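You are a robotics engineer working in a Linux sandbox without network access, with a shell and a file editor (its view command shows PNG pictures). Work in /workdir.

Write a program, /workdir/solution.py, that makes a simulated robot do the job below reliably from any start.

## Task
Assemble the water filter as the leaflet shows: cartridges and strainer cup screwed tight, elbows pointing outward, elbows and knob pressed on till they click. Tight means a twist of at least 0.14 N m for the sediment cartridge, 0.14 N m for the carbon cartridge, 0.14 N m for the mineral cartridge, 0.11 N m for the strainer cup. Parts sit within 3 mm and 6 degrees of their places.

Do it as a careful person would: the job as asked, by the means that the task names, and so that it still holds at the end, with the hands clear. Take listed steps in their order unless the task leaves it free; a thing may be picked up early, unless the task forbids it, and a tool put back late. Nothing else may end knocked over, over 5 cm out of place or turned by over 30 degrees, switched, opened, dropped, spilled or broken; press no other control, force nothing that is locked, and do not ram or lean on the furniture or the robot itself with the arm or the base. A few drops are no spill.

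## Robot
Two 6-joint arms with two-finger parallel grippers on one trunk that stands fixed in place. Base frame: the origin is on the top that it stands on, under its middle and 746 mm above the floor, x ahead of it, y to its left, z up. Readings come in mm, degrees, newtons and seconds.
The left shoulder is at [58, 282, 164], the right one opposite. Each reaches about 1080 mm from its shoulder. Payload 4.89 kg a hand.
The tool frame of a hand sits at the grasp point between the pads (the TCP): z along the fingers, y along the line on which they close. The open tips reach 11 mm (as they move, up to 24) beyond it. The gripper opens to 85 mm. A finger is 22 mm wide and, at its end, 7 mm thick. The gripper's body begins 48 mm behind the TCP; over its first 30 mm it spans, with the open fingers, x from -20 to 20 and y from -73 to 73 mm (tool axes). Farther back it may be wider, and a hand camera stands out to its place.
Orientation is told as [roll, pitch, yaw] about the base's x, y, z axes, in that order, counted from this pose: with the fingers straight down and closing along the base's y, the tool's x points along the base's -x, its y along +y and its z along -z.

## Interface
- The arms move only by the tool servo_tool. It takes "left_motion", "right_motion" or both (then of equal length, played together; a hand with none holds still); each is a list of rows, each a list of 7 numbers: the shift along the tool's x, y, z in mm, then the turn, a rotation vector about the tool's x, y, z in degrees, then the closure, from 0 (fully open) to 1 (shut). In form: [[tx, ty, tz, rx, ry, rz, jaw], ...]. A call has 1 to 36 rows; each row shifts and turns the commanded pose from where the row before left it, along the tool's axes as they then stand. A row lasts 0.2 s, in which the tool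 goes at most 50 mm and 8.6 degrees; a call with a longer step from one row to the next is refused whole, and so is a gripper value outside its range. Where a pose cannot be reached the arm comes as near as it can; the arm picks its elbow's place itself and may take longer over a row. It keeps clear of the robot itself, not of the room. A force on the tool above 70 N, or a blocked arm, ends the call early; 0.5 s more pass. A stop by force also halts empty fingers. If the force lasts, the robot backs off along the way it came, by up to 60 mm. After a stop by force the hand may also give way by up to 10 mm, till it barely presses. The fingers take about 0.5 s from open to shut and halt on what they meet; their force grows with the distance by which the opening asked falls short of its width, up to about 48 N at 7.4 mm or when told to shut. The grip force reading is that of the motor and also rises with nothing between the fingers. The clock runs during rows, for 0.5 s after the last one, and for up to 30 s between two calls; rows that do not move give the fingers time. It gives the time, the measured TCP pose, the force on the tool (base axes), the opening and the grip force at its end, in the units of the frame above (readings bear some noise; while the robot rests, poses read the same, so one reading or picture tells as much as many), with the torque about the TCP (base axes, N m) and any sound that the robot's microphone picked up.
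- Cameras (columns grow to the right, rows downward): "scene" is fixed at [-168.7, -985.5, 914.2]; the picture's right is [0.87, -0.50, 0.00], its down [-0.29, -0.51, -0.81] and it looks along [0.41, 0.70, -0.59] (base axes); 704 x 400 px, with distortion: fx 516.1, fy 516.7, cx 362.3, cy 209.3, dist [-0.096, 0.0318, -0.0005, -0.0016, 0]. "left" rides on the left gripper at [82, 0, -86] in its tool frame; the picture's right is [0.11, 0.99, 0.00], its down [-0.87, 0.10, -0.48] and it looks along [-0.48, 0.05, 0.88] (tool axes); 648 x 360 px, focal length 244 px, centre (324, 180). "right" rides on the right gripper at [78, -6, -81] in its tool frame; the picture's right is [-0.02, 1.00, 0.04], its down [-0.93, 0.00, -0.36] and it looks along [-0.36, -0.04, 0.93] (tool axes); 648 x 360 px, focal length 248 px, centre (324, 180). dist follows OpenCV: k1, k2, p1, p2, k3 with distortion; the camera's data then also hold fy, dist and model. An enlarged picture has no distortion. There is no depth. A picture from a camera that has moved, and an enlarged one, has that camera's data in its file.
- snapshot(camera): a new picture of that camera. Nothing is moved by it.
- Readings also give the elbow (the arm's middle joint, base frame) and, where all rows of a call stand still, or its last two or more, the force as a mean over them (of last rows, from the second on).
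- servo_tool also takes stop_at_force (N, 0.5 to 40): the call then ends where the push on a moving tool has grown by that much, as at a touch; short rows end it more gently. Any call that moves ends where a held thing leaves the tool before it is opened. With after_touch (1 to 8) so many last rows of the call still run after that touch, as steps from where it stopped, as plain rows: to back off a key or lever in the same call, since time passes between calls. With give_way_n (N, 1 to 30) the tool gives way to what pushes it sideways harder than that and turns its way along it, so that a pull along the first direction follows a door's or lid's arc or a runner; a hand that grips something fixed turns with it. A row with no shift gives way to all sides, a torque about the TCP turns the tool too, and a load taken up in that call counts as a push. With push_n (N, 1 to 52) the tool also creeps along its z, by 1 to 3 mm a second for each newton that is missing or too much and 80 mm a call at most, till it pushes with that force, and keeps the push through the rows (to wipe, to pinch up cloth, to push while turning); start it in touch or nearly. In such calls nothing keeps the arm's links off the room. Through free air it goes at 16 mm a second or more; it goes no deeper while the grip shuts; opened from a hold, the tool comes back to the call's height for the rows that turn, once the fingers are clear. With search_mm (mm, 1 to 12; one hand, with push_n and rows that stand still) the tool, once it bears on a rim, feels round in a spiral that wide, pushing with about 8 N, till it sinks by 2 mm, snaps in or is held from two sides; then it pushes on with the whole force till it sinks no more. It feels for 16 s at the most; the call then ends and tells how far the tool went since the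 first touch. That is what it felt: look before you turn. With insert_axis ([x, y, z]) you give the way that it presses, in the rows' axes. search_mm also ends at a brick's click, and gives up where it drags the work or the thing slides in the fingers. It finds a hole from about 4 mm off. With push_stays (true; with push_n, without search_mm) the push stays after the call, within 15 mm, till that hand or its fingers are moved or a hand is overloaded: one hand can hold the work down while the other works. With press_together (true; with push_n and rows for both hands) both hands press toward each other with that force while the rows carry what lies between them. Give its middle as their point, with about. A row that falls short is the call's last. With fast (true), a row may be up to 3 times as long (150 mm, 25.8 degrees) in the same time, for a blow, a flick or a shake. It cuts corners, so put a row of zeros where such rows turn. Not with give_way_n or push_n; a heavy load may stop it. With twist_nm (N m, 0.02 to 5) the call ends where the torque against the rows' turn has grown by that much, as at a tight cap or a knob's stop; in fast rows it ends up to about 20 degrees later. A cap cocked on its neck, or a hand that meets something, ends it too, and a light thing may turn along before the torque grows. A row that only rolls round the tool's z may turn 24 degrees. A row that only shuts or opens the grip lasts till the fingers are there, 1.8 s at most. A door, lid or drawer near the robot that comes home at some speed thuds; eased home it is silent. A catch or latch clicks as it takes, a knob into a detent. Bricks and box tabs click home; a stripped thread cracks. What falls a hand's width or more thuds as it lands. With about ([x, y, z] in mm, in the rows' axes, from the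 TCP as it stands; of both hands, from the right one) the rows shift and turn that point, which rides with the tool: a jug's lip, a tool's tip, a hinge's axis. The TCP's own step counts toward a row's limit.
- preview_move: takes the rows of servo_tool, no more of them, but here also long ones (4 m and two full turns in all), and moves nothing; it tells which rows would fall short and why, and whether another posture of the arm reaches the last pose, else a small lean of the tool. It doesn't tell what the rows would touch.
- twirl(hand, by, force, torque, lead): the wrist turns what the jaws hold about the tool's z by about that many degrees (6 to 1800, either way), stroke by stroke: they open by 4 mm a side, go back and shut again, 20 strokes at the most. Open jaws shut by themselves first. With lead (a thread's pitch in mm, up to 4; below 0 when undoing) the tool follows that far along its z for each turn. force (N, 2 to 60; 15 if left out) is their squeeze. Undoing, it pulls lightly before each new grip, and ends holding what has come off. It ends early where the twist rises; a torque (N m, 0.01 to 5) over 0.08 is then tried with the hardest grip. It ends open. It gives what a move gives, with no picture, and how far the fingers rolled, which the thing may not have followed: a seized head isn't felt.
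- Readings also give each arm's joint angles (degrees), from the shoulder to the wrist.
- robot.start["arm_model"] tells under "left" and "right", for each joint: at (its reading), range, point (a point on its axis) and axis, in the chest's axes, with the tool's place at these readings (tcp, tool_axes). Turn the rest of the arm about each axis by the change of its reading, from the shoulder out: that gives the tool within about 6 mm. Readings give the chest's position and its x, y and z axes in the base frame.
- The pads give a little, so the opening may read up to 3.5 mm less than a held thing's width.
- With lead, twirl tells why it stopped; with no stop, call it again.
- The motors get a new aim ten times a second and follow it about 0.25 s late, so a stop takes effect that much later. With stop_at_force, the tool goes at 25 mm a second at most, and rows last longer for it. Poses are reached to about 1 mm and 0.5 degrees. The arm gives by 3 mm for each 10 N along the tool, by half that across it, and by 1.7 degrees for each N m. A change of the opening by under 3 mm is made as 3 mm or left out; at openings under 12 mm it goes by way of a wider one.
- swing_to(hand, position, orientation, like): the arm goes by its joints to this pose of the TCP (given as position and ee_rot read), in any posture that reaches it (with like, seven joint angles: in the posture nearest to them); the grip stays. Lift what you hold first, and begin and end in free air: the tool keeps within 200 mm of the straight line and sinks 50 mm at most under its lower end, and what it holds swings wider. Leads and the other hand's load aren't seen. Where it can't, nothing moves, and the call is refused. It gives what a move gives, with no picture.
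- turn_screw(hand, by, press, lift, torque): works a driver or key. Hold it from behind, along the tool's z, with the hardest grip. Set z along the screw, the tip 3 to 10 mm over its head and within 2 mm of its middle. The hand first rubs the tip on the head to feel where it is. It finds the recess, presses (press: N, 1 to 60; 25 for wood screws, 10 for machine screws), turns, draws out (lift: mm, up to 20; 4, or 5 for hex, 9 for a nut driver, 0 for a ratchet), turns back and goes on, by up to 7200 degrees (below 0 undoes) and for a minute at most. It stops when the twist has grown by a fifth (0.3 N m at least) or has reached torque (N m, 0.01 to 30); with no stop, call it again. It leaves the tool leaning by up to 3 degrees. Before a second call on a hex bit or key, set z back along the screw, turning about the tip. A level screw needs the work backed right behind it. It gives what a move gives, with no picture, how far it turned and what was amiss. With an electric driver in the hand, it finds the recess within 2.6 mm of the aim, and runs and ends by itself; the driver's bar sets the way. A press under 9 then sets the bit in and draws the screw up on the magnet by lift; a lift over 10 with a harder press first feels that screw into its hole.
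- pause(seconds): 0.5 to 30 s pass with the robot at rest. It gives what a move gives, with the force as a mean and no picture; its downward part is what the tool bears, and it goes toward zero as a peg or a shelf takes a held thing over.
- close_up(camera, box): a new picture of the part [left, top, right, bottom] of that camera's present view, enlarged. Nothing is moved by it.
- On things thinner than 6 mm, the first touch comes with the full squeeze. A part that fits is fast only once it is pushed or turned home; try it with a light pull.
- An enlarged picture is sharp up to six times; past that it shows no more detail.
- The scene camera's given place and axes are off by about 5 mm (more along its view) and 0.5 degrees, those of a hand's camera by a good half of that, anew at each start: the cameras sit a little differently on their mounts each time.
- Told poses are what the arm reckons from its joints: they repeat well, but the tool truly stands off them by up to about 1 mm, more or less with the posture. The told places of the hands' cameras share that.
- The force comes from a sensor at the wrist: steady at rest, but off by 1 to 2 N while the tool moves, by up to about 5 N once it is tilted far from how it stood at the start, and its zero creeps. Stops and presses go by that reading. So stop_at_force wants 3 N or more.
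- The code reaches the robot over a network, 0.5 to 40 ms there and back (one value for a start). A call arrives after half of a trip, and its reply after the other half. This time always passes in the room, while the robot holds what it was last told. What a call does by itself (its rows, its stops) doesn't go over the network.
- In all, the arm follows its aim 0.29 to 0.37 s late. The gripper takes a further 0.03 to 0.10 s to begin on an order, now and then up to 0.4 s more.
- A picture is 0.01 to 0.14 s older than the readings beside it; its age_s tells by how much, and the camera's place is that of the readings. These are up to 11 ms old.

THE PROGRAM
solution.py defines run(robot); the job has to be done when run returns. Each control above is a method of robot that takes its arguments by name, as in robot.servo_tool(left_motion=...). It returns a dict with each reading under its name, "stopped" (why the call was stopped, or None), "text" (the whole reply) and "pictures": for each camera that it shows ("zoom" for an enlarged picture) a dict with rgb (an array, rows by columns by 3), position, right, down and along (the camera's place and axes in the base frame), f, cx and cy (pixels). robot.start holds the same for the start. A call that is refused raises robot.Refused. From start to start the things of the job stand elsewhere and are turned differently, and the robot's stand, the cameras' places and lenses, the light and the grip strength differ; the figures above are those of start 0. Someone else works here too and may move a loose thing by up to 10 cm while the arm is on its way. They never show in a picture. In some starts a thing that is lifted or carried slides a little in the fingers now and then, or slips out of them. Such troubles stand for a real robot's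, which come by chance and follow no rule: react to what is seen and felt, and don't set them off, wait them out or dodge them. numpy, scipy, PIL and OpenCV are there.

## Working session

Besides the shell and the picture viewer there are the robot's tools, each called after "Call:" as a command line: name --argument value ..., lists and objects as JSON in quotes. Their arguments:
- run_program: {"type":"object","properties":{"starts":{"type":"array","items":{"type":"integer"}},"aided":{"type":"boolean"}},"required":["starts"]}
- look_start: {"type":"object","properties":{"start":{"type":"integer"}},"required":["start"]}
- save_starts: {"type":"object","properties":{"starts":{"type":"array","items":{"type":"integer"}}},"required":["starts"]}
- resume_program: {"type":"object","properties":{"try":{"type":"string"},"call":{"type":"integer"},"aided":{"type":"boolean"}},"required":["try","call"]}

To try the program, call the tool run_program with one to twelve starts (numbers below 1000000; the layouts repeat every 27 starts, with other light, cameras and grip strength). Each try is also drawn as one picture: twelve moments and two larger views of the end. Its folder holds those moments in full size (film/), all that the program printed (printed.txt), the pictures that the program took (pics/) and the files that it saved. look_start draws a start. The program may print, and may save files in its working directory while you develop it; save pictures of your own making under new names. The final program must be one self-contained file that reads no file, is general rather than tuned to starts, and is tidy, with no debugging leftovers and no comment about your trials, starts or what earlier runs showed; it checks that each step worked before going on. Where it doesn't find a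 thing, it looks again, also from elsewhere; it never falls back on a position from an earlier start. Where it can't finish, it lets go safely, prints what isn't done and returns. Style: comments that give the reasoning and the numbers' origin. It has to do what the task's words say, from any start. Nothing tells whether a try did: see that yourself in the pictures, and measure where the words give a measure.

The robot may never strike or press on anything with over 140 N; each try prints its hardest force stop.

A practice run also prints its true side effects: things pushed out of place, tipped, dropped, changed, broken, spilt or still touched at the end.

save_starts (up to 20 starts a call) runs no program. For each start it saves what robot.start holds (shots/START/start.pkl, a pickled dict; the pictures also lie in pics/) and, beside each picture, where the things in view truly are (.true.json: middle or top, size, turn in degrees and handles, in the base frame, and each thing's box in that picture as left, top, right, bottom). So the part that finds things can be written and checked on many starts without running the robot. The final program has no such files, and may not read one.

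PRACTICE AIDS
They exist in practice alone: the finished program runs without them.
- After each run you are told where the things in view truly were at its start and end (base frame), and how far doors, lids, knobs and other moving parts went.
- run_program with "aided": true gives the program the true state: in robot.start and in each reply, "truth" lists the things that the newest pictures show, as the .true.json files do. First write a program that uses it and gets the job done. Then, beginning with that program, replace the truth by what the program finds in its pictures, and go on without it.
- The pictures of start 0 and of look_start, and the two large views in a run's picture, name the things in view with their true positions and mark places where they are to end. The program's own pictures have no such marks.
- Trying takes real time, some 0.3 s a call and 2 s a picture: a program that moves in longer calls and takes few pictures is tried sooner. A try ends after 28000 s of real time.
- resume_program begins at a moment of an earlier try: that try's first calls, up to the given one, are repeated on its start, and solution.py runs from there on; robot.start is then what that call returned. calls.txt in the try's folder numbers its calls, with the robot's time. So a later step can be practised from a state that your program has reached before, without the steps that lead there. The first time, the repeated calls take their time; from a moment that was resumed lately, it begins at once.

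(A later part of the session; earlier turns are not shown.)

```bash
cd /workdir && cat src/70_look.py src/45_table.py
```

```text
# ---------------------------------------------------------------------------
# Looking
# ---------------------------------------------------------------------------

WORK_AREA = np.array([(60, -260), (560, 340)])  # between the arms; the manifold is looked for here
# Stations: the camera's place from the thing looked at, and the hand's yaw; for the left hand.
OVER_WORK_AREA = [((-20, 0, 450), 0), ((60, 90, 430), 60)]
BEFORE_LEAFLET = [((-230, 0, 360), 0), ((-180, 140, 400), -20)]
ROUND_MANIFOLD = [((0, 0, 300), -90), ((0, 150, 300), -20), ((-110, 0, 300), 10),
                  ((60, 0, 330), 90)]
# These keep to the inner side: an arm that swings outward sweeps its shoulder over unseen parts.
ROUND_AREA = [((40, -220, 420), 80), ((170, 10, 420), 80), ((10, -20, 450), 80)]
ROUND_PART = [((-120, 20, 320), 0), ((50, -120, 320), 80), ((60, 120, 320), 80), ((0, 0, 340), 80),
              ((-70, -100, 320), 40), ((-60, 120, 320), -20), ((130, 0, 320), 80)]


def around(thing, margin):
    """Points that a picture has to take in, to show the thing with a margin."""
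    edges = thing.at(thing.shape.edges[::3, :3])
    return (edges[:, None] + margin * np.r_[spokes(4), [Z, -Z]]).reshape(-1, 3)


def plainness(part):
    """Colourless and small parts are looked for last, when fewer places are left for them."""
    return HUES.keys().isdisjoint(part.paints), -len(part.edges)


class Lookout:
    """Keeps the table up to date with the hands' cameras. The scene camera is of little use: it is
    far off, and often an arm stands in its way."""

    def __init__(self, pilot):
        self.pilot, self.table, self.calibrated = pilot, pilot.table, set()
        self.dice = np.random.default_rng(0)

    def tour(self, hand, target, stations, points, grain):
        """Views of the points, from each of the stations that the hand can reach."""
        self.pilot.make_way_for(hand)
        for eye, yaw in stations:
            if self.pilot.aim(hand, target + MIRROR[hand] @ eye, target, SIDE[hand] * yaw):
                yield self.pilot.photograph(hand, points, grain)

    def find_manifold(self):
        """At first the table is taken to lie about level with the robot's foot, and the kit to be
        some percent small or large. Once height and scale are measured, they are kept."""
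        known = self.table.things.get(MANIFOLD)
        height, scales = (self.table.height(), [known.scale]) if known else (-5, [0.95, 1.04])
        spots = lattice(*(np.arange(low + 70, high - 70, 7) for low, high in WORK_AREA.T), [height])
        turns = [rot(Z, yaw) for yaw in range(0, 360, 4)]
        middle, corners = np.r_[WORK_AREA.mean(axis=0), 0], lattice(*WORK_AREA.T, [0])
        for hand in HANDS:
            for view in self.tour(hand, middle, OVER_WORK_AREA, corners, 1.2):
                guesses = [known] if known else []
                for model in (Thing(MANIFOLD, pose(), scale) for scale in scales):
                    guesses += candidates(model, turns, spots, [view], 7, 5)
                freedom = (5, 5, 0, 0, 0, 3, 0 if known else 0.03)
                sighting = best_fit(guesses, [view], freedom, COARSE)
                if sighting.quality > (SEEN if self.table.mounted else 0.3):  # parts hide its edges
                    self.table.note(sighting.thing)
                    return
        raise Setback("the manifold is not to be seen")

    def find_leaflet(self, hand):
        """It faces the robot from the back of the table, and tells where the wall is."""
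        region = np.r_[lattice([400], [-330, 430], [0]), lattice([600], [-330, 430], [270])]
        views = list(self.tour(hand, np.array([520, 40, 60]), BEFORE_LEAFLET, region, 1.3))
        spots = lattice(np.arange(330, 651, 10), np.arange(-260, 361, 10), [self.table.height()])
        turns = [rot(Z, yaw) for yaw in range(-120, -59, 2)]
        if views:
            guesses = candidates(Thing(LEAFLET, pose(), 1), turns, spots, views, 10, 12)
            sighting = best_fit(guesses, views, FLAT, COARSE)
            if sighting.quality > GLIMPSED:
                self.table.note(sighting.thing)

    def calibrate(self, hand):
        """The camera sits about 3 mm and 0.3 degrees off its told place, too much for the fits of
        this kit. Seen from several sides, the manifold shows where it truly sits."""
        base, stations = self.table.things[MANIFOLD], ROUND_MANIFOLD + ROUND_AREA
        views = list(self.tour(hand, base.frame[:3, 3], stations, around(base, 12), 0.55))
        if len(views) < 3:
            raise Setback("the manifold can't be seen from enough sides")
        reaches = (5, 5, 4, 4, 3, 3, 2, 2, 1.5, 1, 1, 0.7, 0.5, 0.5)
        base = fit(base, views, (5, 5, 5, 0, 0, 3, 0.03), reaches, remount=True)
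        self.pilot.cameras[hand].cast = colour_cast(base, views)
        self.table.note(base)
        self.calibrated.add(hand)

    def hand_for(self, y):
        """The hand on this side of the manifold, ready to measure."""
        hand = "left" if y > self.table.things[MANIFOLD].frame[1, 3] else "right"
        if hand not in self.calibrated:
            self.calibrate(hand)
        if LEAFLET not in self.table.things:
            self.find_leaflet(hand)
        return hand

    def scan(self, x, y):
        """An area round this point, and views of it from three sides. The viewpoints differ a
        little from one time to the next, so that a bad glint or shadow does not come back."""
        middle = np.r_[self.dice.uniform(-15, 15, 2) + (x, y), 0]
        area = middle[:2] + np.array([(-290, -230), (270, 230)])
        views = self.tour(self.hand_for(y), middle, ROUND_AREA, lattice(*area.T, [0]), 0.65)
        return area, list(views)

    def examine(self, glimpse):
        """From afar, a disc or a board's edge can pass for a part; in three close-ups it can't."""
        thing, middle = glimpse.thing, glimpse.thing.middle()
        hand, others = self.hand_for(middle[1]), Obstacles(self.table.solids(thing.shape))
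        stations = [(eye, yaw) for eye, yaw in ROUND_PART + ROUND_AREA
                    if not others.hide(middle[None], middle + MIRROR[hand] @ eye)[0]]
        tour = self.tour(hand, middle, stations, around(thing, 12), 0.2 + thing.shape.spacing / 20)
        views = list(itertools.islice(tour, 3))
        return self.table.sight_closely(thing, views) if views else glimpse

    def confirm(self, hand, guesses, freedom, grain, reaches=FINE):
        """A thing as a close-up shows it, near where it is thought to be."""
        shape = guesses[0].shape
        view = self.pilot.photograph(hand, around(guesses[0], 12), grain)
        sighting = best_fit(guesses, [view], freedom, reaches, self.table.solids(shape),
                            retries=4, painted=False)
        if sighting.quality < SEEN:
            raise Setback(f"the {shape.name} is not where it was thought to be")
        return sighting.thing

    def inspect(self, hand, shape):
        """A last look at a thing. One view can't tell its distance, so it keeps its height."""
        freedom, grain = (FLAT, 0.37) if shape is MANIFOLD else ((4, 4, 0.1, 2, 2, 8, 0), 0.25)
        self.table.note(self.confirm(hand, [self.table.things[shape]], freedom, grain))
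        return self.table.things[shape]

    def inspect_seat(self, hand, part):
        """How a part sits on the manifold. Its port centres it, so one view tells its height."""
        freedom = (0.1, 0.1, 3, 1, 1, 8, 0)
        return self.confirm(hand, self.table.on_port(part), freedom, 0.25, FINE[2:])

    def inspect_hold(self, hand, held):
        """How a part truly lies in the fingers, told in the tool's frame. The pads centre it along
        y and keep it from turning much except about y. That it has slid down between them is
        believed only if it fits clearly better, since that way runs nearly along the view."""
        tool = self.pilot.tool(hand)
        view = self.pilot.photograph(hand, around(held.moved_to(tool @ held.frame), 8), 0.2)
        view.tool, view.blockers = pose(), [solid.placed(inverse(tool)) for solid in view.blockers]
        steady = best_fit([held], [view], (2, 0.5, 0.3, 1.5, 4, 3, 0), retries=4, painted=False)
        downward = unit(tool[2, :3] * [-1, 0, -1])
        guesses = [held.moved_to(shifted(held.frame, way * downward)) for way in range(2, 24, 3)]
        slid = best_fit(guesses, [view], (2, 0.5, 1.5, 1.5, 6, 3, 0), retries=8, painted=False)
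        sighting = slid if slid.quality > 1.3 * steady.quality else steady
        if sighting.quality < GLIMPSED:
            raise Setback(f"the {held.shape.name} is not held as it should be")
        return sighting.thing


class Survey:
    """Finds all loose things afresh."""

    def __init__(self, lookout):
        self.lookout, self.table, self.loose = lookout, lookout.table, lookout.table.loose()
        self.last = dict(self.table.things)
        self.found = {}  # by shape: the best thing so far, and its quality
        self.examined = collections.defaultdict(list)

    def carry_out(self):
        self.table.surveyed = False
        self.lookout.find_manifold()
        for middles in itertools.takewhile(lambda _: any(self.in_doubt(self.loose)), self.rounds()):
            scans = [scan for scan in itertools.starmap(self.lookout.scan, middles) if scan[1]]
            for shape in self.in_doubt([*self.loose, *BOARDS]):
                self.table.things.pop(shape, None)
            # All glimpses are noted first, so that the arms know what to keep clear of.
            glimpses = {part: self.glimpse(part, scans)
                        for part in sorted(self.in_doubt(self.loose), key=plainness)}
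            for part in self.in_doubt(self.loose):
                self.settle(part, itertools.islice(self.close_looks(glimpses[part], scans), 4))
            for board in self.in_doubt(BOARDS):
                sightings = [self.table.sight_board(board, *scan) for scan in scans]
                self.settle(board, sorted(sightings, key=lambda sighting: sighting.weight)[-1:])
        self.table.surveyed = True

    def in_doubt(self, shapes):
        return (shape for shape in shapes if self.found.get(shape, (None, 0))[1] < SURELY_SEEN)

    def rounds(self):
        """Where to scan: beside the manifold; then where a part was last, and farther out."""
        y = self.table.things[MANIFOLD].frame[1, 3]
        yield [(300, y + 225), (300, y - 225)]
        for part in filter(self.last.get, self.in_doubt(self.loose)):
            yield [np.clip(self.last[part].middle()[:2], (280, -520), (400, 520))]
        yield [(360, y + 90), (360, y - 90)]
        yield [(380, 520), (380, -520)]

    def glimpse(self, part, scans):
        """The likeliest place of the part in the scans that has not been examined yet, if any."""
        glimpses = [self.table.sight(part, *scan, self.examined[part]) for scan in scans]
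        best = max(glimpses, key=lambda sighting: sighting.weight, default=None)
        if best is None or best.quality < GLIMPSED:
            return None
        self.table.note(best.thing)
        return best

    def close_looks(self, glimpse, scans):
        """Examines one place after another, unless the part lies as before and isn't up next."""
        while glimpse:
            part, middle = glimpse.thing.shape, glimpse.thing.middle()
            self.examined[part].append(glimpse.thing)
            before = self.last.get(part)
            if before and part is not self.loose[0] and math.dist(before.middle(), middle) < 4:
                glimpse.thing, glimpse.quality = before, SURELY_SEEN
                yield glimpse
            else:
                yield self.lookout.examine(glimpse)
            glimpse = self.glimpse(part, scans)

    def settle(self, shape, sightings):
        """Notes the first sure sighting, or else the best so far that is to be believed."""
        thing, quality = self.found.get(shape, (None, SEEN))
        for sighting in sightings:
            if sighting.quality > quality:
                thing, quality = self.found[shape] = sighting.thing, sighting.quality
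            if quality >= SURELY_SEEN:
                break
        self.table.things.pop(shape, None)
        if thing:
            self.table.note(thing)


# ---------------------------------------------------------------------------
# What is known of the table
# ---------------------------------------------------------------------------

# Qualities of a sighting. In close-ups a true fit has about 0.35, a wrong one about 0.1.
GLIMPSED, SEEN, SURELY_SEEN = 0.08, 0.15, 0.22
CLOSE_RANGE = 20.0  # how far round a glimpse a close look settles the matter
ALL_TURNS = Rotation.random(1500, random_state=0).as_matrix()


def squared(thing, noise=5.0):
    """A resting part without what is noise in its fit: if it stands, it stands straight, and a
    round one, whose roll can't be seen, has its x level."""
    turn, axis = thing.frame[:3, :3], thing.frame[:3, 2]
    if not noise < thing.lean() < 180 - noise:
        axis = np.sign(axis[2]) * Z
    if thing.shape.spout is None:
        level = unit(np.cross(Z, axis) + 1e-6 * X)
        squaring = np.c_[level, np.cross(axis, level), axis] @ turn.T
    else:
        squaring = turn_onto(turn[:, 2], axis)
    return thing.moved_to(turned(thing.frame, squaring, thing.middle()))


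class Table:
    """The things as they were last seen."""

    def __init__(self):
        self.things = {}  # by shape
        self.mounted = []  # the parts that are done; they go with the manifold
        self.clicked = set()
        self.surveyed = False  # if not, a loose part may be anywhere

    def loose(self):
        return [part for part in PARTS if part not in self.mounted]

    def height(self):
        return self.things[MANIFOLD].frame[2, 3]

    def scale(self):
        return self.things[MANIFOLD].scale

    def seated(self, part):
        """The part as it is to sit on the manifold."""
        base = self.things[MANIFOLD]
        turn = base.frame[:3, :3] @ rot(Z, part.spout or 0)
        return Thing(part, pose(turn, base.at(part.seat)), base.scale)

    def on_port(self, part):
        """The part at each stage of its way from the rim of its port to its seat."""
        seated = self.seated(part)
        return [seated.moved_to(shifted(seated.frame, up * Z)) for up in (0, 3, 6, 9, 12)]

    def misfit(self, thing):
        """How far a part is from its seat: mm to the side, mm above and degrees."""
        off = inverse(self.seated(thing.shape).frame) @ thing.frame
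        is_round = thing.shape.spout is None
        angle = thing.lean() if is_round else np.linalg.norm(turn_vector(off[:3, :3]))
        return np.linalg.norm(off[:2, 3]), off[2, 3], angle

    def is_on_port(self, thing):
        aside, above, angle = self.misfit(thing)
        return aside < 4 and above < thing.shape.entry * thing.scale and angle < 5

    def note(self, thing):
        self.things[thing.shape] = squared(thing) if thing.shape in PARTS else thing
        self.things.update({part: self.seated(part) for part in self.mounted})

    def solids(self, *without):
        return [solid for shape, thing in self.things.items() if shape not in without
                for solid in thing.solids()]

    def walls(self):
        """The wall runs close behind the leaflet's stand, askew by up to 7 degrees either way.
        Till the leaflet is seen, the arms keep out of where the two may stand."""
        if LEAFLET not in self.things:
            return [block(pose(), (490, -330, 0), (FAR, 440, 200)),
                    block(pose(), (530, -330, 0), (FAR, 440, 275)),
                    block(pose(), (590, -FAR, -FAR), (FAR, FAR, FAR))]
        foot = self.things[LEAFLET].at((0, 210, 0))
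        return [block(pose(rot(Z, skew), foot), (0, -FAR, -FAR), (FAR, FAR, FAR))
                for skew in (-7, 7)]

    def obstacles(self, without=None, margin=0.0):
        """What an arm has to keep off, padded by the margin except where things lie on it.
        A margin below zero lets the fingers nudge loose parts."""
        floor = self.height() if self.surveyed else TALLEST
        solids = self.walls() + [block(pose(), (-FAR, -FAR, -FAR), (FAR, FAR, floor))]
        for shape, thing in self.things.items():
            if shape in BOARDS:
                solids += thing.solids()[:1] + thing.solids(np.clip(margin, 0, 1.5))[1:]
            elif shape is not without:
                solids += thing.solids(margin if shape in self.loose() else max(margin, 0))
        return solids

    def spots(self, shape, area, step, heights):
        """Places in the area (two corners) on which a part could rest, clear of other things."""
        xs, ys = (np.arange(low, high, step) for low, high in np.transpose(area))
        spots = lattice(xs, ys, self.height() + self.scale() * np.array(heights))
        on_deck = Obstacles(self.things[MANIFOLD].solids()[:1]).distances(spots)[0] < 8
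        spots = spots[on_deck | (spots[:, 2] < self.height() + DECK / 2)]
        for solid in self.solids(shape, *BOARDS) + mast():  # one by one, to spare memory
            spots = spots[Obstacles([solid]).distances(spots + 8 * Z)[0] > 0]
        return spots

    def is_possible(self, thing):
        """Whether the thing would stick neither in the table nor in another thing."""
        others = Obstacles(self.solids(thing.shape, *BOARDS) + mast())
        return (thing.surface()[:, 2].min() > self.height() - 4
                and np.mean(others.distances(thing.surface()).min(axis=0) < 0) < 0.15)

    def grounded(self, thing):
        """Views from above tell heights least well, so the table or a board settles it."""
        for level in (0, BOARD_TOP * self.scale()):
            gap = thing.surface()[:, 2].min() - self.height() - level
            if abs(gap) < 2.5:
                return thing.moved_to(shifted(thing.frame, -gap * Z))
        return thing

    def sight_board(self, board, area, views):
        turns = [rot(Z, yaw) for yaw in range(0, 360, 4)]
        model, spots = Thing(board, pose(), self.scale()), self.spots(board, area, 7, [0])
        guesses = candidates(model, turns, spots, views, 7, 12)
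        return best_fit(guesses, views, FLAT, COARSE, self.solids(board))

    def best_among(self, part, turns, spots, views, known):
        model = Thing(part, pose(), self.scale())
        guesses = [fit(guess, views, reaches=FINE[:3])
                   for guess in candidates(model, turns, spots, views, part.spacing + 1, 14)]
        guesses = [*filter(self.is_possible, guesses), *known] or guesses[:1]
        return best_fit(guesses, views, FREE, FINE[1:], self.solids(part), retries=12)

    def sight(self, part, area, views, ruled_out=()):
        """The best sighting of a part that rests in this area or sits on its port, but for the
        surroundings of the things that are ruled out."""
        def is_open(places):
            gaps = np.linalg.norm(places[..., None, :2] - closed, axis=-1)
            return gaps.min(axis=-1, initial=FAR) > CLOSE_RANGE

        closed = np.reshape([thing.middle()[:2] for thing in ruled_out], (-1, 2))
        spots = self.spots(part, area, part.spacing + 1, [0, BOARD_TOP, DECK])
        known = [thing for thing in self.on_port(part) if is_open(thing.middle())]
        return self.best_among(part, part.rests(), spots[is_open(spots)], views, known)

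    def sight_closely(self, thing, views):
        """Once a part's place is known, it is tried every way round: it may lean on something."""
        part, (x, y, _), step = thing.shape, thing.middle(), thing.shape.spacing + 1
        near = step * np.arange(-4, 5)
        heights = np.maximum(thing.surface()[:, 2].min() + near[3:-2], self.height())
        spots = lattice(x + near, y + near, heights)
        # The mesh's two ends are alike, so it is never on its head.
        for turns in (part.rests(), ALL_TURNS[(ALL_TURNS[:, 2, 2] > -0.3) | (part is not MESH)]):
            sighting = self.best_among(part, turns, spots, views, [thing])
            thing = sighting.thing
        if not 20 < thing.lean() < 160:
            # What seems to stand askew more likely stands straight, unless that fits much worse.
            rival = best_fit([squared(thing, 20)], views, UPRIGHT, FINE, self.solids(part), 6)
            sighting = rival if rival.weight > 0.85 * sighting.weight else sighting
        sighting.thing = self.grounded(squared(sighting.thing))
        return sighting
```

```bash
cd /workdir && cat src/30_kin.py src/35_room.py
```

```text
# ---------------------------------------------------------------------------
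# The arms: joints, and the room that links and gripper take
# ---------------------------------------------------------------------------

HANDS = ("left", "right")
OTHER = {"left": "right", "right": "left"}
SIDE = {"left": 1, "right": -1}
MIRROR = {hand: np.diag([1.0, SIDE[hand], 1.0]) for hand in HANDS}
FULL_OPENING = 85.0

# The left arm, as robot.start["arm_model"] describes it; the right one is its mirror image.
ARM_ROOT = np.array([60.0, 420.0, 164.0])
UPPER_ARM, FOREARM, WRIST_LINK, TOOL_LENGTH = 425.0, 392.0, 100.0, 242.0
UPPER_ARM_ASIDE, FOREARM_ASIDE, WRIST_ASIDE = 138.0, 7.0, 134.0
# The model's ranges less a reserve. The fifth joint stays off 0 and 180, where the wrist locks.
JOINT_LOW = np.array([-120.0, -70.0, 12.0, -60.0, 22.0, -172.0])
JOINT_HIGH = np.array([120.0, 105.0, 153.0, 265.0, 158.0, 172.0])


def arm_frames(joints):
    """Of the left arm: its plane's axes, the elbow and wrist in them, and the wrist's axes."""
    lean, bend = np.radians([joints[1], joints[1] + joints[2]])
    plane = rot(Z, -joints[0])
    elbow = UPPER_ARM * np.array([math.sin(lean), 0, math.cos(lean)])
    wrist = elbow + FOREARM * np.array([math.sin(bend), 0, math.cos(bend)])
    return plane, elbow, wrist, plane @ rot(Y, joints[1] + joints[2] - joints[3])


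def tool_pose(hand, joints):
    plane, _, wrist, axes = arm_frames(joints)
    turn = axes @ rot(X, joints[4] - 90) @ rot(Z, joints[5]) @ DOWN
    place = (ARM_ROOT + plane @ (wrist - WRIST_ASIDE * Y) + WRIST_LINK * axes[:, 0]
             + TOOL_LENGTH * turn[:, 2])
    return pose(MIRROR[hand] @ turn @ MIRROR[hand], MIRROR[hand] @ place)


def joints_for(hand, tool):
    """The joint angles for a tool pose, elbow up and wrist unflipped; None if out of reach."""
    turn = MIRROR[hand] @ tool[:3, :3] @ MIRROR[hand]
    centre = MIRROR[hand] @ tool[:3, 3] - TOOL_LENGTH * turn[:, 2] - ARM_ROOT
    ahead_squared = centre[0] ** 2 + centre[1] ** 2 - WRIST_ASIDE ** 2
    if ahead_squared < 100.0 ** 2:  # nearer to its own axis the first joint would whip round
        return None
    ahead = math.sqrt(ahead_squared)
    swivel = heading(centre) + heading([ahead, WRIST_ASIDE])
    rest = rot(Z, -swivel) @ turn @ DOWN
    pitch = math.atan2(rest[0, 2], rest[2, 2])
    out, up = ahead - WRIST_LINK * math.cos(pitch), centre[2] + WRIST_LINK * math.sin(pitch)
    cosine = (out ** 2 + up ** 2 - UPPER_ARM ** 2 - FOREARM ** 2) / (2 * UPPER_ARM * FOREARM)
    if abs(cosine) > 1:
        return None
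    bend = math.acos(cosine)
    lean = math.atan2(out, up) - math.atan2(FOREARM * math.sin(bend), UPPER_ARM + FOREARM * cosine)
    joints = np.degrees([math.radians(wrapped(-swivel)), lean, bend, lean + bend - pitch,
                         math.acos(np.clip(rest[1, 2], -1, 1)), math.atan2(rest[1, 0], rest[1, 1])])
    return joints if np.all((joints >= JOINT_LOW) & (joints <= JOINT_HIGH)) else None


def tip_reach(opening):
    """How far the fingertips stand beyond the TCP. They swing on links of 57 mm; this gives
    the data sheet's 11 mm when open and 24 mm when shut."""
    return math.sqrt(57.15 ** 2 - (opening / 2 - 5.5) ** 2) - 32.6


def gripper_boxes(opening, lens):
    """The gripper as boxes (low corner, high corner, safety margin) in the tool's axes, pads
    first. Sizes are the data sheet's or were read off pictures of one hand by the other."""
    tip, half = tip_reach(opening), opening / 2
    finger = [((-11, half, tip - 38), (11, half + 7, tip), 0),  # pad
              ((-11, half + 7, tip - 38), (11, half + 13, tip - 6), 0),  # its backing
              ((-16, half, tip - 55), (16, half + 31, tip - 38), 2),  # knuckle
              ((-18, 0, -66), (18, max(half + 31, half / 2 + 50), min(tip - 55, -40)), 2),  # links
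              ((-20, 0, -96), (20, 63 + half / 6, -66), 2)]  # cranks
    boxes = []
    for low, high, margin in finger:
        boxes.append((np.array(low, float), np.array(high, float), margin))
        boxes.append((np.array([low[0], -high[1], low[2]], float),
                      np.array([high[0], -low[1], high[2]], float), margin))
    boxes.append((np.array([-54.0, -16, -122]), np.array([-20.0, 16, -84]), 3))  # plug housing
    boxes.append((lens + [-40, -15, -38], lens + [17, 15, 3], 6))  # camera and bracket
    return boxes


def gripper_points(opening, lens):
    """Rows of (x, y, z, radius) that cover the gripper; close-set on the fingers."""
    rows = []
    for low, high, margin in gripper_boxes(opening, lens):
        points = lattice(*(spaced(a, b, 12 if margin else 4.5) for a, b in zip(low, high)))
        points = points[np.any((points == low) | (points == high), axis=1)]
        rows.append(np.c_[points, np.full(len(points), margin)])
    rows.append([(0, 0, z, 41) for z in range(-118, -200, -16)])  # round body, 75 mm across
    return np.vstack(rows)


def arm_links(hand, joints):
    """The links as (end, end, radius): shoulder, upper arm, elbow, forearm, three of the wrist."""
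    plane, elbow, wrist, axes = arm_frames(joints)

    def at(point, aside):
        return ARM_ROOT + plane @ (point - aside * Y)

    centre = at(wrist, WRIST_ASIDE) + WRIST_LINK * axes[:, 0]
    along = -(axes @ rot(X, joints[4] - 90))[:, 2]
    links = [(ARM_ROOT, at(0 * X, 172), 66),
             (at(0 * X, UPPER_ARM_ASIDE), at(elbow, UPPER_ARM_ASIDE), 54),
             (at(elbow, 160), at(elbow, FOREARM_ASIDE), 62),
             (at(elbow, FOREARM_ASIDE), at(wrist, FOREARM_ASIDE), 42),
             (at(wrist, -15), at(wrist, WRIST_ASIDE), 44),
             (at(wrist, WRIST_ASIDE) - 20 * axes[:, 0], centre, 44),
             (centre - 32 * along, centre + 50 * along, 44)]
    return [(MIRROR[hand] @ a, MIRROR[hand] @ b, radius) for a, b, radius in links]


def link_balls(links):
    return np.vstack([np.c_[points, np.full(len(points), radius)]
                      for points, radius in ((spaced(a, b, 30), r) for a, b, r in links)])


# ---------------------------------------------------------------------------
# Keeping clear: what one arm must not meet, and ways round it
# ---------------------------------------------------------------------------

SELF_MARGIN = 22.0  # preview_move reports a shortfall from about this near to the other links
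LINK_MARGIN = 10.0  # the rims of the wrist's housings stand out of the capsules by this much
TALLEST = 135.0  # the top of a large cartridge that stands on its board
CRUISE = TALLEST + 55  # for the TCP, so that the fingers pass above that at any slant
CEILING = 765.0  # a shelf hangs on the wall from about 780 mm up


def resting_joints(swivel=0.0):
    """Folded back over its own foot with the hand turned outward, an arm leaves the table free."""
    return np.array([swivel, -45.0, 105.0, 60.0, 128.0, 0.0])


def mast():
    """The post between the arms, with its bracket and the mast that leans back from it."""
    return [drum(pose(), 64, -20, 60), drum(pose(), 50, 0, 110),
            block(pose(), (-120, -37, 85), (76, 37, 122)),
            rod(np.array([15.0, 0, 110]), np.array([-220.0, 0, 820]), 42)]


def feet():
    """The arms' feet on their plates."""
    places = [pose(place=MIRROR[hand] @ ARM_ROOT * [1, 1, 0]) for hand in HANDS]
    return [solid for place in places for solid in (
        drum(place, 64 + SELF_MARGIN, 0, 250), drum(place, 78 + SELF_MARGIN, 0, 50),
        block(place, (-100, -100, -20), (100, 100, 2)))]


class Room:
    """What stands round one arm: the things on the table, the robot and the other arm."""

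    def __init__(self, hand, things, lenses, other_joints):
        self.hand, self.lens, other = hand, lenses[hand], OTHER[hand]
        tool = tool_pose(other, other_joints)
        other_arm = [rod(*link) for link in arm_links(other, other_joints)]
        other_arm += [block(tool, low, high)
                      for low, high, _ in gripper_boxes(FULL_OPENING, lenses[other])]
        other_arm.append(drum(tool, 40, -200, -96))
        fixed = mast() + [solid.placed(pose(), padding=SELF_MARGIN) for solid in other_arm]
        shelf = block(pose(), (250, -FAR, CEILING), (FAR, FAR, FAR))
        self.obstacles = Obstacles(things + fixed + feet() + [shelf])
        # The shoulder swings round low enough to meet a standing cartridge, but never the table.
        self.by_shoulder = Obstacles([solid for solid in things if solid.half[0] < FAR] + fixed)
        self.grippers, self.gaps = {}, {}

    def gripper(self, opening):
        key = round(opening * 2) / 2
        if key not in self.grippers:
            self.grippers[key] = gripper_points(key, self.lens)
        return self.grippers[key]

    def gap(self, joints, opening, load=None):
        """The least room left round arm, gripper and load (balls in the tool's axes). The robot
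        guards its own links, so a little room beyond their margin counts threefold."""
        if joints is None:
            return -FAR
        links, tool = arm_links(self.hand, joints), tool_pose(self.hand, joints)
        own_arm = [rod(a, b, radius + SELF_MARGIN) for a, b, radius in links[:4]]
        gap = min(self.by_shoulder.gap(link_balls(links[:3])),
                  self.obstacles.gap(link_balls(links[3:])) - LINK_MARGIN,
                  3 * Obstacles(own_arm[:2]).gap(link_balls(links[4:])))
        if gap < -SELF_MARGIN:
            return gap
        gripper, own_arm = self.gripper(opening), Obstacles(own_arm)
        fingers = gripper[:, 3] == 0
        for group in (gripper[fingers], gripper[~fingers], load):
            if group is not None:
                balls = np.c_[carry(tool, group[:, :3]), group[:, 3]]
                gap = min(gap, self.obstacles.gap(balls, max(gap, 0)), 3 * own_arm.gap(balls, 10))
        return gap

    def gap_at(self, tool, opening):
        key = (*tool[:3, :3].round(2).flat, *tool[:3, 3].round(1), round(opening * 2))
        if key not in self.gaps:
            self.gaps[key] = self.gap(joints_for(self.hand, tool), opening)
        return self.gaps[key]

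    def leg_is_clear(self, start, goal, opening, load):
        """Whether turning the joints evenly from start to goal keeps 12 mm of room, which covers
        the corners that the arm cuts. Near an end that has less, that end's room has to do."""
        ends = [tool_pose(self.hand, joints) for joints in (start, goal)]
        length = (np.linalg.norm(ends[1][:3, 3] - ends[0][:3, 3])
                  + 2.5 * np.abs(goal - start).max())  # a degree moves the camera about 2.5 mm
        first, last = (min(self.gap(joints, opening, load), 12) - 1 for joints in (start, goal))
        shares = spaced(0, 1, 18 / max(length, 1))[1:-1]
        return all(self.gap(start + share * (goal - start), opening, load)
                   >= min(12, first + 0.05 * share * length, last + 0.05 * (1 - share) * length)
                   for share in np.r_[shares[::4], np.delete(shares, np.s_[::4])])

    def raised(self, joints, height, opening, load):
        """The joints once the tool has risen straight to this height, or as far as is free."""
        tool, least = tool_pose(self.hand, joints), min(self.gap(joints, opening, load), 12) - 1
        for rise in spaced(0, max(height - tool[2, 3], 0), 25)[1:]:
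            above = joints_for(self.hand, shifted(tool, rise * Z))
            if self.gap(above, opening, load) < least:
                break
            joints = above
        return joints

    def detours(self, start, goal, opening, load):
        """Grows a tree of random legs from each end, none lower than the ends, till they join."""
        def nearest(tree, joints):
            return min(tree, key=lambda branch: np.linalg.norm(branch[-1] - joints))

        lowest = min(tool_pose(self.hand, joints)[2, 3] for joints in (start, goal))
        dice, trees = np.random.default_rng(0), ([[start]], [[goal]])
        for spread, side in zip(np.linspace(10, 45, 400), itertools.cycle((0, 1))):
            aim = start + dice.uniform(0, 1, 6) * (goal - start) + dice.normal(0, spread, 6)
            branch = nearest(trees[side], aim)
            tool = tool_pose(self.hand, spaced(branch[-1], aim, 45)[1])
            tip = joints_for(self.hand, tool)
            if (tool[2, 3] > lowest - 20 and self.gap(tip, opening, load) > 12
                    and self.leg_is_clear(branch[-1], tip, opening, load)):
                trees[side].append([*branch, tip])
                rest = nearest(trees[1 - side], tip)
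                if self.leg_is_clear(tip, rest[-1], opening, load):
                    yield [*branch, tip, *reversed(rest)][::-1 if side else 1]

    def routes(self, start, goal, opening, load=None):
        """Ways from start to goal, as joint waypoints. Since a part may have been moved unseen, an
        empty hand passes above them all. A load goes as low as it can, so as not to fall far."""
        ends = np.array([tool_pose(self.hand, joints)[:3, 3] for joints in (start, goal)])
        if math.dist(*ends) < 60 and self.leg_is_clear(start, goal, opening, load):
            yield [start, goal]
        lowest, tops = max(ends[:, 2].min(), CRUISE if load is None else 0), [(start, goal)]
        for height in lowest + np.arange(0, 201, 40):
            a, b = (self.raised(joints, height, opening, load) for joints in tops[-1])
            if not all(self.leg_is_clear(*leg, opening, load) for leg in ((start, a), (b, goal))):
                break
            tops.append((a, b))
            if self.leg_is_clear(a, b, opening, load):
                yield [start, a, b, goal]
        for way in self.detours(*tops[:3][-1], opening, load):
            yield [start, *way, goal]
```

```bash
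cd /workdir && cat src/50_plan.py
```

```text
# ---------------------------------------------------------------------------
# Grips
# ---------------------------------------------------------------------------

HOVER = 65.0  # how far back along the fingers a hand waits and looks before it closes in
LIFT = 30.0  # loads rise and sink this far straight up and down
LEAST_GAP = 1.3  # the arm's and the cameras' errors together
LEAST_BITE = 3.0  # a round part that is caught nearer to the pads' edge shoots out
STANDING, LYING = 0, 90  # leans of a part
# From roomy to tight: how far the hand keeps off other things, and each pad off the part.
ALLOWANCES = ((4, 6), (1.5, 4), (0, 3), (-4, 2.5))


def within_pad(from_tips):
    """How far inside a pad's outline (22 by 38 mm) these points lie, seen along the tool's y."""
    return np.minimum(11 - np.abs(from_tips[:, 0]), 19 - np.abs(from_tips[:, 2] + 19))


class Grip:
    """A way to hold a thing: `hold` is its frame in the tool's. The fingers come up to it with
    `slack` on each side of its width."""

    def __init__(self, hold, width, slack, is_sure=True):
        self.hold, self.width, self.is_sure = hold, width, is_sure
        self.opening = min(width + 2 * slack, FULL_OPENING)

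    def tool(self, frame, back=0.0):
        """The tool's pose for the part in this frame, drawn back along the fingers."""
        return frame @ inverse(self.hold) @ pose(place=-back * Z)

    def narrowed(self):
        """To let go of a part on the crowded manifold, the fingers open by 3 mm a side only."""
        return Grip(self.hold, self.width, 3)

    def passes_over(self, thing, room):
        """Whether the open hand gets into this grip without touching the part."""
        part, gripper = Obstacles(thing.moved_to(self.hold).solids()), room.gripper(self.opening)
        return all(part.gap(gripper - [0, 0, back, 0]) > LEAST_GAP for back in (0, 12, 30))

    def fits_in(self, room, frame, gap=LEAST_GAP):
        """Whether there is room to come, close and lift; or, backward, to set down and leave."""
        stations = ([(self.tool(frame), self.width)]
                    + [(self.tool(frame, back), self.opening) for back in (0, HOVER, 12, 32)]
                    + [(shifted(self.tool(frame), up * Z), self.width) for up in (LIFT, LIFT / 2)])
        return all(room.gap_at(*station) >= gap for station in stations)


def pinch(thing, turn, point, inset, slack):
    """The grip whose fingertips reach `inset` beyond this point of the part. It isn't sure if a
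    collar or spout is only just caught or only just missed."""
    from_tips = (thing.scale * (thing.shape.surface - point)) @ turn - inset * Z
    inner, pinched, outer = (np.r_[0, from_tips[within_pad(from_tips) > depth, 1]]
                             for depth in (1, -1, -3))
    width = np.ptp(pinched)
    centring = [0, -(pinched.min() + pinched.max()) / 2, tip_reach(width) - inset]
    return Grip(pose(turn.T, centring - thing.scale * point @ turn), width, slack,
                is_sure=np.ptp(outer) - np.ptp(inner) < 3)


def grip_turn(roll, lean, flip):
    """The tool's axes in a part's: it closes across the part's axis, along its x turned by roll,
    and leans from pointing at the part's foot."""
    return rot(Z, roll) @ rot(X, lean) @ rot(Z, flip) @ DOWN


def top_grips(thing, slack):
    """Grips from straight above, as mounting wants them. An elbow is taken by its back and the end
    of its spout: only so does the hand fit beside the cartridges."""
    part = thing.shape
    for roll in range(0, 360, 15 if part.spout is None else 180):
        yield pinch(thing, grip_turn(roll, 0, 90), part.grip_heights[0] * Z, part.inset, slack)


def slanted_grips(thing, slack, lean):
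    """All other grips, best first, for a part that is to be set down at this lean. The hand
    should slant about as far one way when it takes it as the other way when it sets it down."""
    part, ground, options = thing.shape, thing.surface()[:, 2].min(), []
    rolls = range(0, 180, 15) if part.spout is None else (-8, 0, 8, 90)
    angles = itertools.product(rolls, np.arange(-180, 180, 7.5), (90, -90))
    ways = [(turn, height * Z, rank) for turn in itertools.starmap(grip_turn, angles)
            for rank, height in enumerate(part.grip_heights)]
    if part.height() * thing.scale < FULL_OPENING - 2 * slack:
        # End to end; the flat ends also hold off centre, which keeps the pads off a board's edge.
        turns = [rot(Z, roll) @ rot(X, flip) for roll in range(0, 360, 15) for flip in (90, -90)]
        ways += [(turn, part.height() / 2 * Z + aside * turn[:, 0], 3)
                 for turn in turns for aside in (0, 5, -5)]
    upright_flanks = (part.flanks[:, 5] > 0.9) & (np.abs(part.flanks[:, 7]) < 0.1)
    least_bite = LEAST_BITE if part is MESH else max(LEAST_BITE, slack - 1.5)  # the mesh is thin
    for turn, point, rank in ways:
        across, closing, pointing = (thing.frame[:3, :3] @ turn).T
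        skew, slant = abs(angle_between(closing, Z) - 90), angle_between(pointing, -Z)
        slant_after = angle_between(turn[:, 2], -upward(part, turn[:, 2], lean))
        if skew > 40 or max(slant, slant_after) > 70:
            continue
        # The fingertips' lowest corner stays 2 mm above what the part rests on.
        spare = thing.at(point)[2] - ground - 2 - 11 * abs(across[2]) - 20 * abs(closing[2])
        axis = thing.scale * (part.flanks[upright_flanks, :3] - point) @ turn
        for inset in np.arange(min(part.inset, spare / abs(pointing[2])), -8, -3):
            bite = min(within_pad(axis - inset * Z).max(), 8)
            if part.spout is not None and abs(turn[0, 1]) > 0.9 and point[2] > 14:
                spout_end = thing.scale * (SPOUT_END - point) @ turn - inset * Z
                bite = min(bite, within_pad(spout_end[None])[0] + 2)  # a flat end needs less
            if bite > least_bite:
                cost = skew / 12 + (slant ** 2 + slant_after ** 2) / 900 + 0.5 * rank - 0.5 * bite
                options.append((cost - 0.01 * inset, turn, point, inset))
    grips = (pinch(thing, *option, slack) for _, *option in sorted(options, key=lambda o: o[0]))
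    return (grip for grip in grips if grip.is_sure)


def shoves(thing, direction):
    """Ways to set the shut fingers just behind a part so as to push it: upright and low if there
    is room, else leaning, aside or higher up."""
    axes = rot(Z, heading(direction))
    points, middle = thing.surface() @ axes, thing.middle() @ axes
    tips = lattice(spaced(-11, 11, 6), (-13, 0, 13), tip_reach(0) - spaced(0, 38, 6))
    leans = [np.eye(3), rot(X, 25), rot(X, -25), rot(Y, 25), rot(Y, -25)]
    heights = np.arange(points[:, 2].min() + 2, points[:, 2].max() - 5, 5)
    yaws = (180, 90, -90, 0)
    for lean, aside, height, yaw in itertools.product(leans, (0, 7, -7), heights, yaws):
        turn = lean @ rot(Z, yaw) @ DOWN
        fingers = tips @ turn.T
        place = np.array([0, middle[1] + aside - fingers[fingers[:, 2].argsort()[:15], 1].mean(),
                          height - fingers[:, 2].min()])
        apart = points[:, None] - (fingers + place)
        meet = np.linalg.norm(apart[..., 1:], axis=-1) < 7
        if meet.any():
            tool = pose(axes) @ pose(turn, place + (apart[meet][:, 0].min() - 3) * X)
            yield Grip(inverse(tool) @ thing.frame, 0, 0)


def upward(part, pointing, lean):
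    """What is up, in the part's axes, once fingers that point this way have set it down."""
    if lean == STANDING:
        return Z
    if part.spout is None:
        return unit(-pointing * [1, 1, 0] + 1e-6 * X)
    return min(ELBOW_SIDES, key=lambda rest: rest[2] @ pointing)[2]


# ---------------------------------------------------------------------------
# Choosing a hand, a grip and a place
# ---------------------------------------------------------------------------

class Move:
    """A hand takes a thing with a grip and brings it into the frame `goal`. By its kind, it is to
    "mount" it there, to "put" it down, or to "slide" it there. The other arm meanwhile rests with
    its first joint at `swivel`."""

    def __init__(self, kind, thing, stance, grip, goal):
        self.kind, self.thing, self.grip, self.goal = kind, thing, grip, goal
        self.hand, self.swivel = stance


class Planner:
    """Finds the next move for one part. Only a part that stands can be taken from above and
    mounted, so any other is first stood up on a free place, or laid where that can be done."""

    def __init__(self, table, lenses, part, deadline=math.inf):
        self.table, self.lenses, self.part, self.deadline = table, lenses, part, deadline
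        self.rooms, self.outlooks, self.dead_ends = {}, {}, collections.Counter()
        near = "left" if table.things[part].middle()[1] > 0 else "right"
        self.stances = [(hand, swivel) for swivel in (0, 35, -60) for hand in (near, OTHER[near])]

    def places(self):
        return {hand: list(itertools.islice(self.free_places(hand), 8)) for hand in HANDS}

    def room(self, stance, margin):
        if time.process_time() > self.deadline:
            raise TimeoutError
        if (stance, margin) not in self.rooms:
            self.rooms[stance, margin] = Room(stance[0], self.table.obstacles(self.part, margin),
                                              self.lenses, resting_joints(stance[1]))
        return self.rooms[stance, margin]

    def free_places(self, hand):
        """Places on the bare table, roomy and near ones first, out of the shoulders' swing."""
        table = self.table
        places = lattice(np.arange(200, 620, 20), SIDE[hand] * np.arange(-100, 521, 20),
                         [table.height()])
        things, walls = Obstacles(table.solids(self.part) + mast()), Obstacles(table.walls())
        clear = np.minimum(things.distances(places + 5 * Z).min(axis=0),
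                           walls.distances(places).min(axis=0) - 120)
        way = np.linalg.norm(places - table.things[self.part].middle(), axis=1)
        from_root = np.linalg.norm((places @ MIRROR[hand] - ARM_ROOT)[:, :2], axis=1)
        worth = np.where((clear > 42) & (from_root > 265), np.minimum(clear, 100) - way / 10, -FAR)
        while worth.max() > -FAR:
            place = places[worth.argmax()]
            yield place
            worth[np.linalg.norm(places - place, axis=1) < 70] = -FAR

    def placings(self, thing, stance, grip, lean):
        """Frames in which a part so held can be set down at this lean, the least turned first."""
        up, room = upward(self.part, grip.hold[2, :3], lean), self.room(stance, 8)
        hand = room.gripper(grip.opening)
        lowest = (carry(inverse(grip.hold), hand[:, :3]) @ up - hand[:, 3]).min()
        if lowest < thing.scale * (self.part.surface @ up).min() + LEAST_GAP:
            return
        turn = turn_onto(thing.frame[:3, :3] @ up, Z) @ thing.frame[:3, :3]
        for place in self.places[stance[0]]:
            for yaw in sorted(range(-180, 180, 30), key=abs):
                frame = shifted(thing.resting(rot(Z, yaw) @ turn), place)
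                if grip.fits_in(room, frame):
                    yield frame

    def takes(self, thing, grips, stance, margin):
        room = self.room(stance, margin)
        return (grip for grip in grips
                if grip.fits_in(room, thing.frame) and grip.passes_over(thing, room))

    def seatings(self, grip, stance):
        """The frames in which a part so held can be seated. Best are those that put the camera in
        front of the manifold, where it sees most of it."""
        seat, front = self.table.seated(self.part).frame, -self.table.things[MANIFOLD].frame[:3, 1]
        goals = [seat @ pose(rot(Z, yaw))
                 for yaw in (range(0, 360, 10) if self.part.spout is None else [0])]
        goals.sort(key=lambda goal: -grip.tool(goal)[:3, 0] @ front)
        return (goal for goal in goals if grip.narrowed().fits_in(self.room(stance, 0), goal))

    def mountings(self, thing, margin, slack):
        def roll(move):
            return np.ptp([joints_for(move.hand, move.grip.tool(frame))[5]
                           for frame in (thing.frame, move.goal)])

        for stance in self.stances:
            moves = [Move("mount", thing, stance, grip, goal)
                     for grip in self.takes(thing, top_grips(thing, slack), stance, margin)
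                     for goal in itertools.islice(self.seatings(grip, stance), 1)]
            yield from filter(self.has_route, sorted(moves, key=roll))

    def leads_on(self, thing, lean):
        """Whether a part set down like this could be taken further, with room to spare."""
        key = tuple(np.round(thing.frame, 1).ravel())
        if key not in self.outlooks:
            if lean == STANDING:
                ways = (True for stance in self.stances
                        for grip in self.takes(thing, top_grips(thing, 6), stance, 8)
                        for _ in self.seatings(grip, stance))
            else:
                ways = self.puttings(thing, 8, 6, STANDING)
            self.outlooks[key] = any(ways)
        return self.outlooks[key]

    def shortlists(self, thing, grips, margin):
        """For each stance, the grips that leave room for the gripper: a test that they share."""
        def has_room(grip):
            hand = self.room(self.stances[0], margin).gripper(grip.opening)
            return things.gap(np.c_[carry(grip.tool(thing.frame), hand[:, :3]), hand[:, 3]], 2) > 1

        things = Obstacles(self.table.obstacles(self.part, margin))
        return zip(self.stances, itertools.tee(filter(has_room, grips), len(self.stances)))

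    def puttings(self, thing, margin, slack, lean):
        for stance, grips in self.shortlists(thing, slanted_grips(thing, slack, lean), margin):
            for grip in self.takes(thing, grips, stance, margin):
                for goal in self.placings(thing, stance, grip, lean):
                    move = Move("put", thing, stance, grip, goal)
                    if self.leads_on(squared(thing.moved_to(goal)), lean) and self.has_route(move):
                        yield move
                        break

    def clearings(self, thing):
        """Moves that take a loose neighbour out of the way."""
        near = Obstacles(thing.solids())
        others = [other for shape, other in self.table.things.items()
                  if other is not thing and shape in self.table.loose()
                  and near.gap(other.balls()) < 28]
        for allowance, other in itertools.product(ALLOWANCES[:-1], others):
            planner = Planner(self.table, self.lenses, other.shape, self.deadline)
            for lean in (STANDING, LYING):
                yield from planner.puttings(other, *allowance, lean)

    def can_slide(self, thing, goal):
        """Whether the thing would meet nothing on its way but what it touches already."""
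        things = Obstacles(self.table.obstacles(self.part, 2))
        gaps = [things.gap(thing.moved_to(frame).balls())
                for frame in straight(thing.frame, goal, 8, 3)]
        return min(gaps) > gaps[0] - 1.5

    def slidings(self, thing, grips, goal):
        for stance, shortlist in self.shortlists(thing, grips, 0):
            for grip in self.takes(thing, shortlist, stance, 0):
                if all(grip.fits_in(self.room(stance, 0), frame)
                       for frame in straight(thing.frame, goal, 12, 5)[1:]):
                    yield Move("slide", thing, stance, grip, goal)
                    break

    def nudges(self, thing, distances, is_better):
        """Pushes that take a part to a better place."""
        for distance, direction in itertools.product(distances, spokes(16)):
            pushed = thing.moved_to(shifted(thing.frame, distance * direction))
            if self.can_slide(thing, pushed.frame) and is_better(pushed):
                yield from self.slidings(thing, shoves(thing, direction), pushed.frame)

    def freeings(self, thing):
        """Pushes that take a part away from what keeps the fingers from getting round it."""
        def is_free(thing):
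            return any(any(self.takes(thing, grips, stance, 4)) for stance in self.stances[:2])

        grips = list(itertools.islice(slanted_grips(thing, 6, LYING), 40))
        if not is_free(thing):
            yield from self.nudges(thing, (25, 45, 80, 140), is_free)

    def last_resorts(self, thing):
        """Any push that takes the part farther from the nearest tall things."""
        def crowding(thing):
            return np.exp(-others.distances([thing.middle() + 20 * Z]) / 40).sum()

        others = Obstacles(self.table.solids(self.part, *BOARDS) + mast())
        now = crowding(thing)
        return self.nudges(thing, (80, 45, 25, 12), lambda pushed: crowding(pushed) < now)

    def has_route(self, move):
        """Whether the hand finds its way from its rest to the part, on with it, and back. A search
        that fails takes long, so after two the hand is written off for this errand."""
        grip, frames, stance = move.grip, (move.thing.frame, move.goal), (move.hand, move.swivel)
        errand = (stance, *(tuple(frame[:2, 3] // 50) for frame in frames))
        if self.dead_ends[errand] >= 2:
            return False
        lifted = [joints_for(move.hand, shifted(grip.tool(frame), LIFT * Z)) for frame in frames]
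        waiting = [joints_for(move.hand, grip.tool(frame, HOVER)) for frame in frames]
        room = self.room(stance, 0)
        found = (any(room.routes(*lifted, grip.width, move.thing.moved_to(grip.hold).balls()))
                 and all(any(room.routes(resting_joints(), end, grip.opening)) for end in waiting))
        self.dead_ends[errand] += not found
        return found

    def moves(self):
        """Room round the fingers counts for more than saving a move. Each kind of move gets a
        minute of thought; one that exists is mostly found within seconds."""
        thing, searches = self.table.things[self.part], []
        for margin, slack in ALLOWANCES:
            if margin < 0:
                searches += [self.clearings(thing), self.freeings(thing)]
            if thing.lean() < 10:
                searches.append(self.mountings(thing, margin, slack))
            searches += [self.puttings(thing, margin, slack, lean) for lean in (STANDING, LYING)]
        for search in [*searches, self.last_resorts(thing)]:
            self.deadline = time.process_time() + 60
            with contextlib.suppress(TimeoutError):
                yield from search


def leaves_room(table, lenses, frame, reserve):
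    """Whether a hand gets at every port with the manifold in this frame, even if the work should
    nudge it by `reserve` toward the robot's post."""
    trial, frame = Table(), shifted(frame, -reserve * unit(frame[:3, 3] * [1, 1, 0]))
    trial.things = {shape: thing for shape, thing in table.things.items() if shape is LEAFLET}
    trial.mounted, trial.surveyed = list(PARTS), True
    trial.note(table.things[MANIFOLD].moved_to(frame))
    while trial.mounted:
        planner = Planner(trial, lenses, trial.mounted.pop())
        thing = trial.things.pop(planner.part)
        if not any(any(planner.takes(thing, top_grips(thing, 3), stance, 0))
                   for stance in planner.stances):
            return False
    return True


def manifold_slides(table, lenses):
    """Moves that make room by drawing the manifold a little way by one of its studs. It stays well
    within the 50 mm by which a thing may end out of place."""
    base, planner, handles = table.things[MANIFOLD], Planner(table, lenses, MANIFOLD), []
    for x, y, radius, *_ in STUDS:
        stud, width = base.at((x, y, DECK + DISC)), 2 * radius * base.scale
        tools = [pose(rot(Z, yaw) @ DOWN, stud + (2.5 + tip_reach(width)) * Z)
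                 for yaw in sorted(range(0, 360, 30), key=lambda yaw: abs(yaw - 180))]
        grips = [Grip(inverse(tool) @ base.frame, width, 5) for tool in tools]
        if any(any(planner.takes(base, grips, stance, 0)) for stance in planner.stances):
            handles.append((stud, grips))
    for distance, (stud, grips), way in itertools.product(range(10, 66, 5), handles, spokes(24)):
        # Drawn off its middle it also turns, against the friction of its corners, 150 mm out.
        lever = (stud - base.frame[:3, 3]) * [1, 1, 0]
        yaw = np.degrees(distance * np.cross(lever, way)[2] / (150 ** 2 + lever @ lever))
        goal = shifted(turned(base.frame, rot(Z, yaw), stud), distance * way)
        if (np.linalg.norm(goal[:3, 3] - base.frame[:3, 3]) < 42 and planner.can_slide(base, goal)
                and leaves_room(table, lenses, goal, 8)):
            yield from planner.slidings(base, grips, goal)
```

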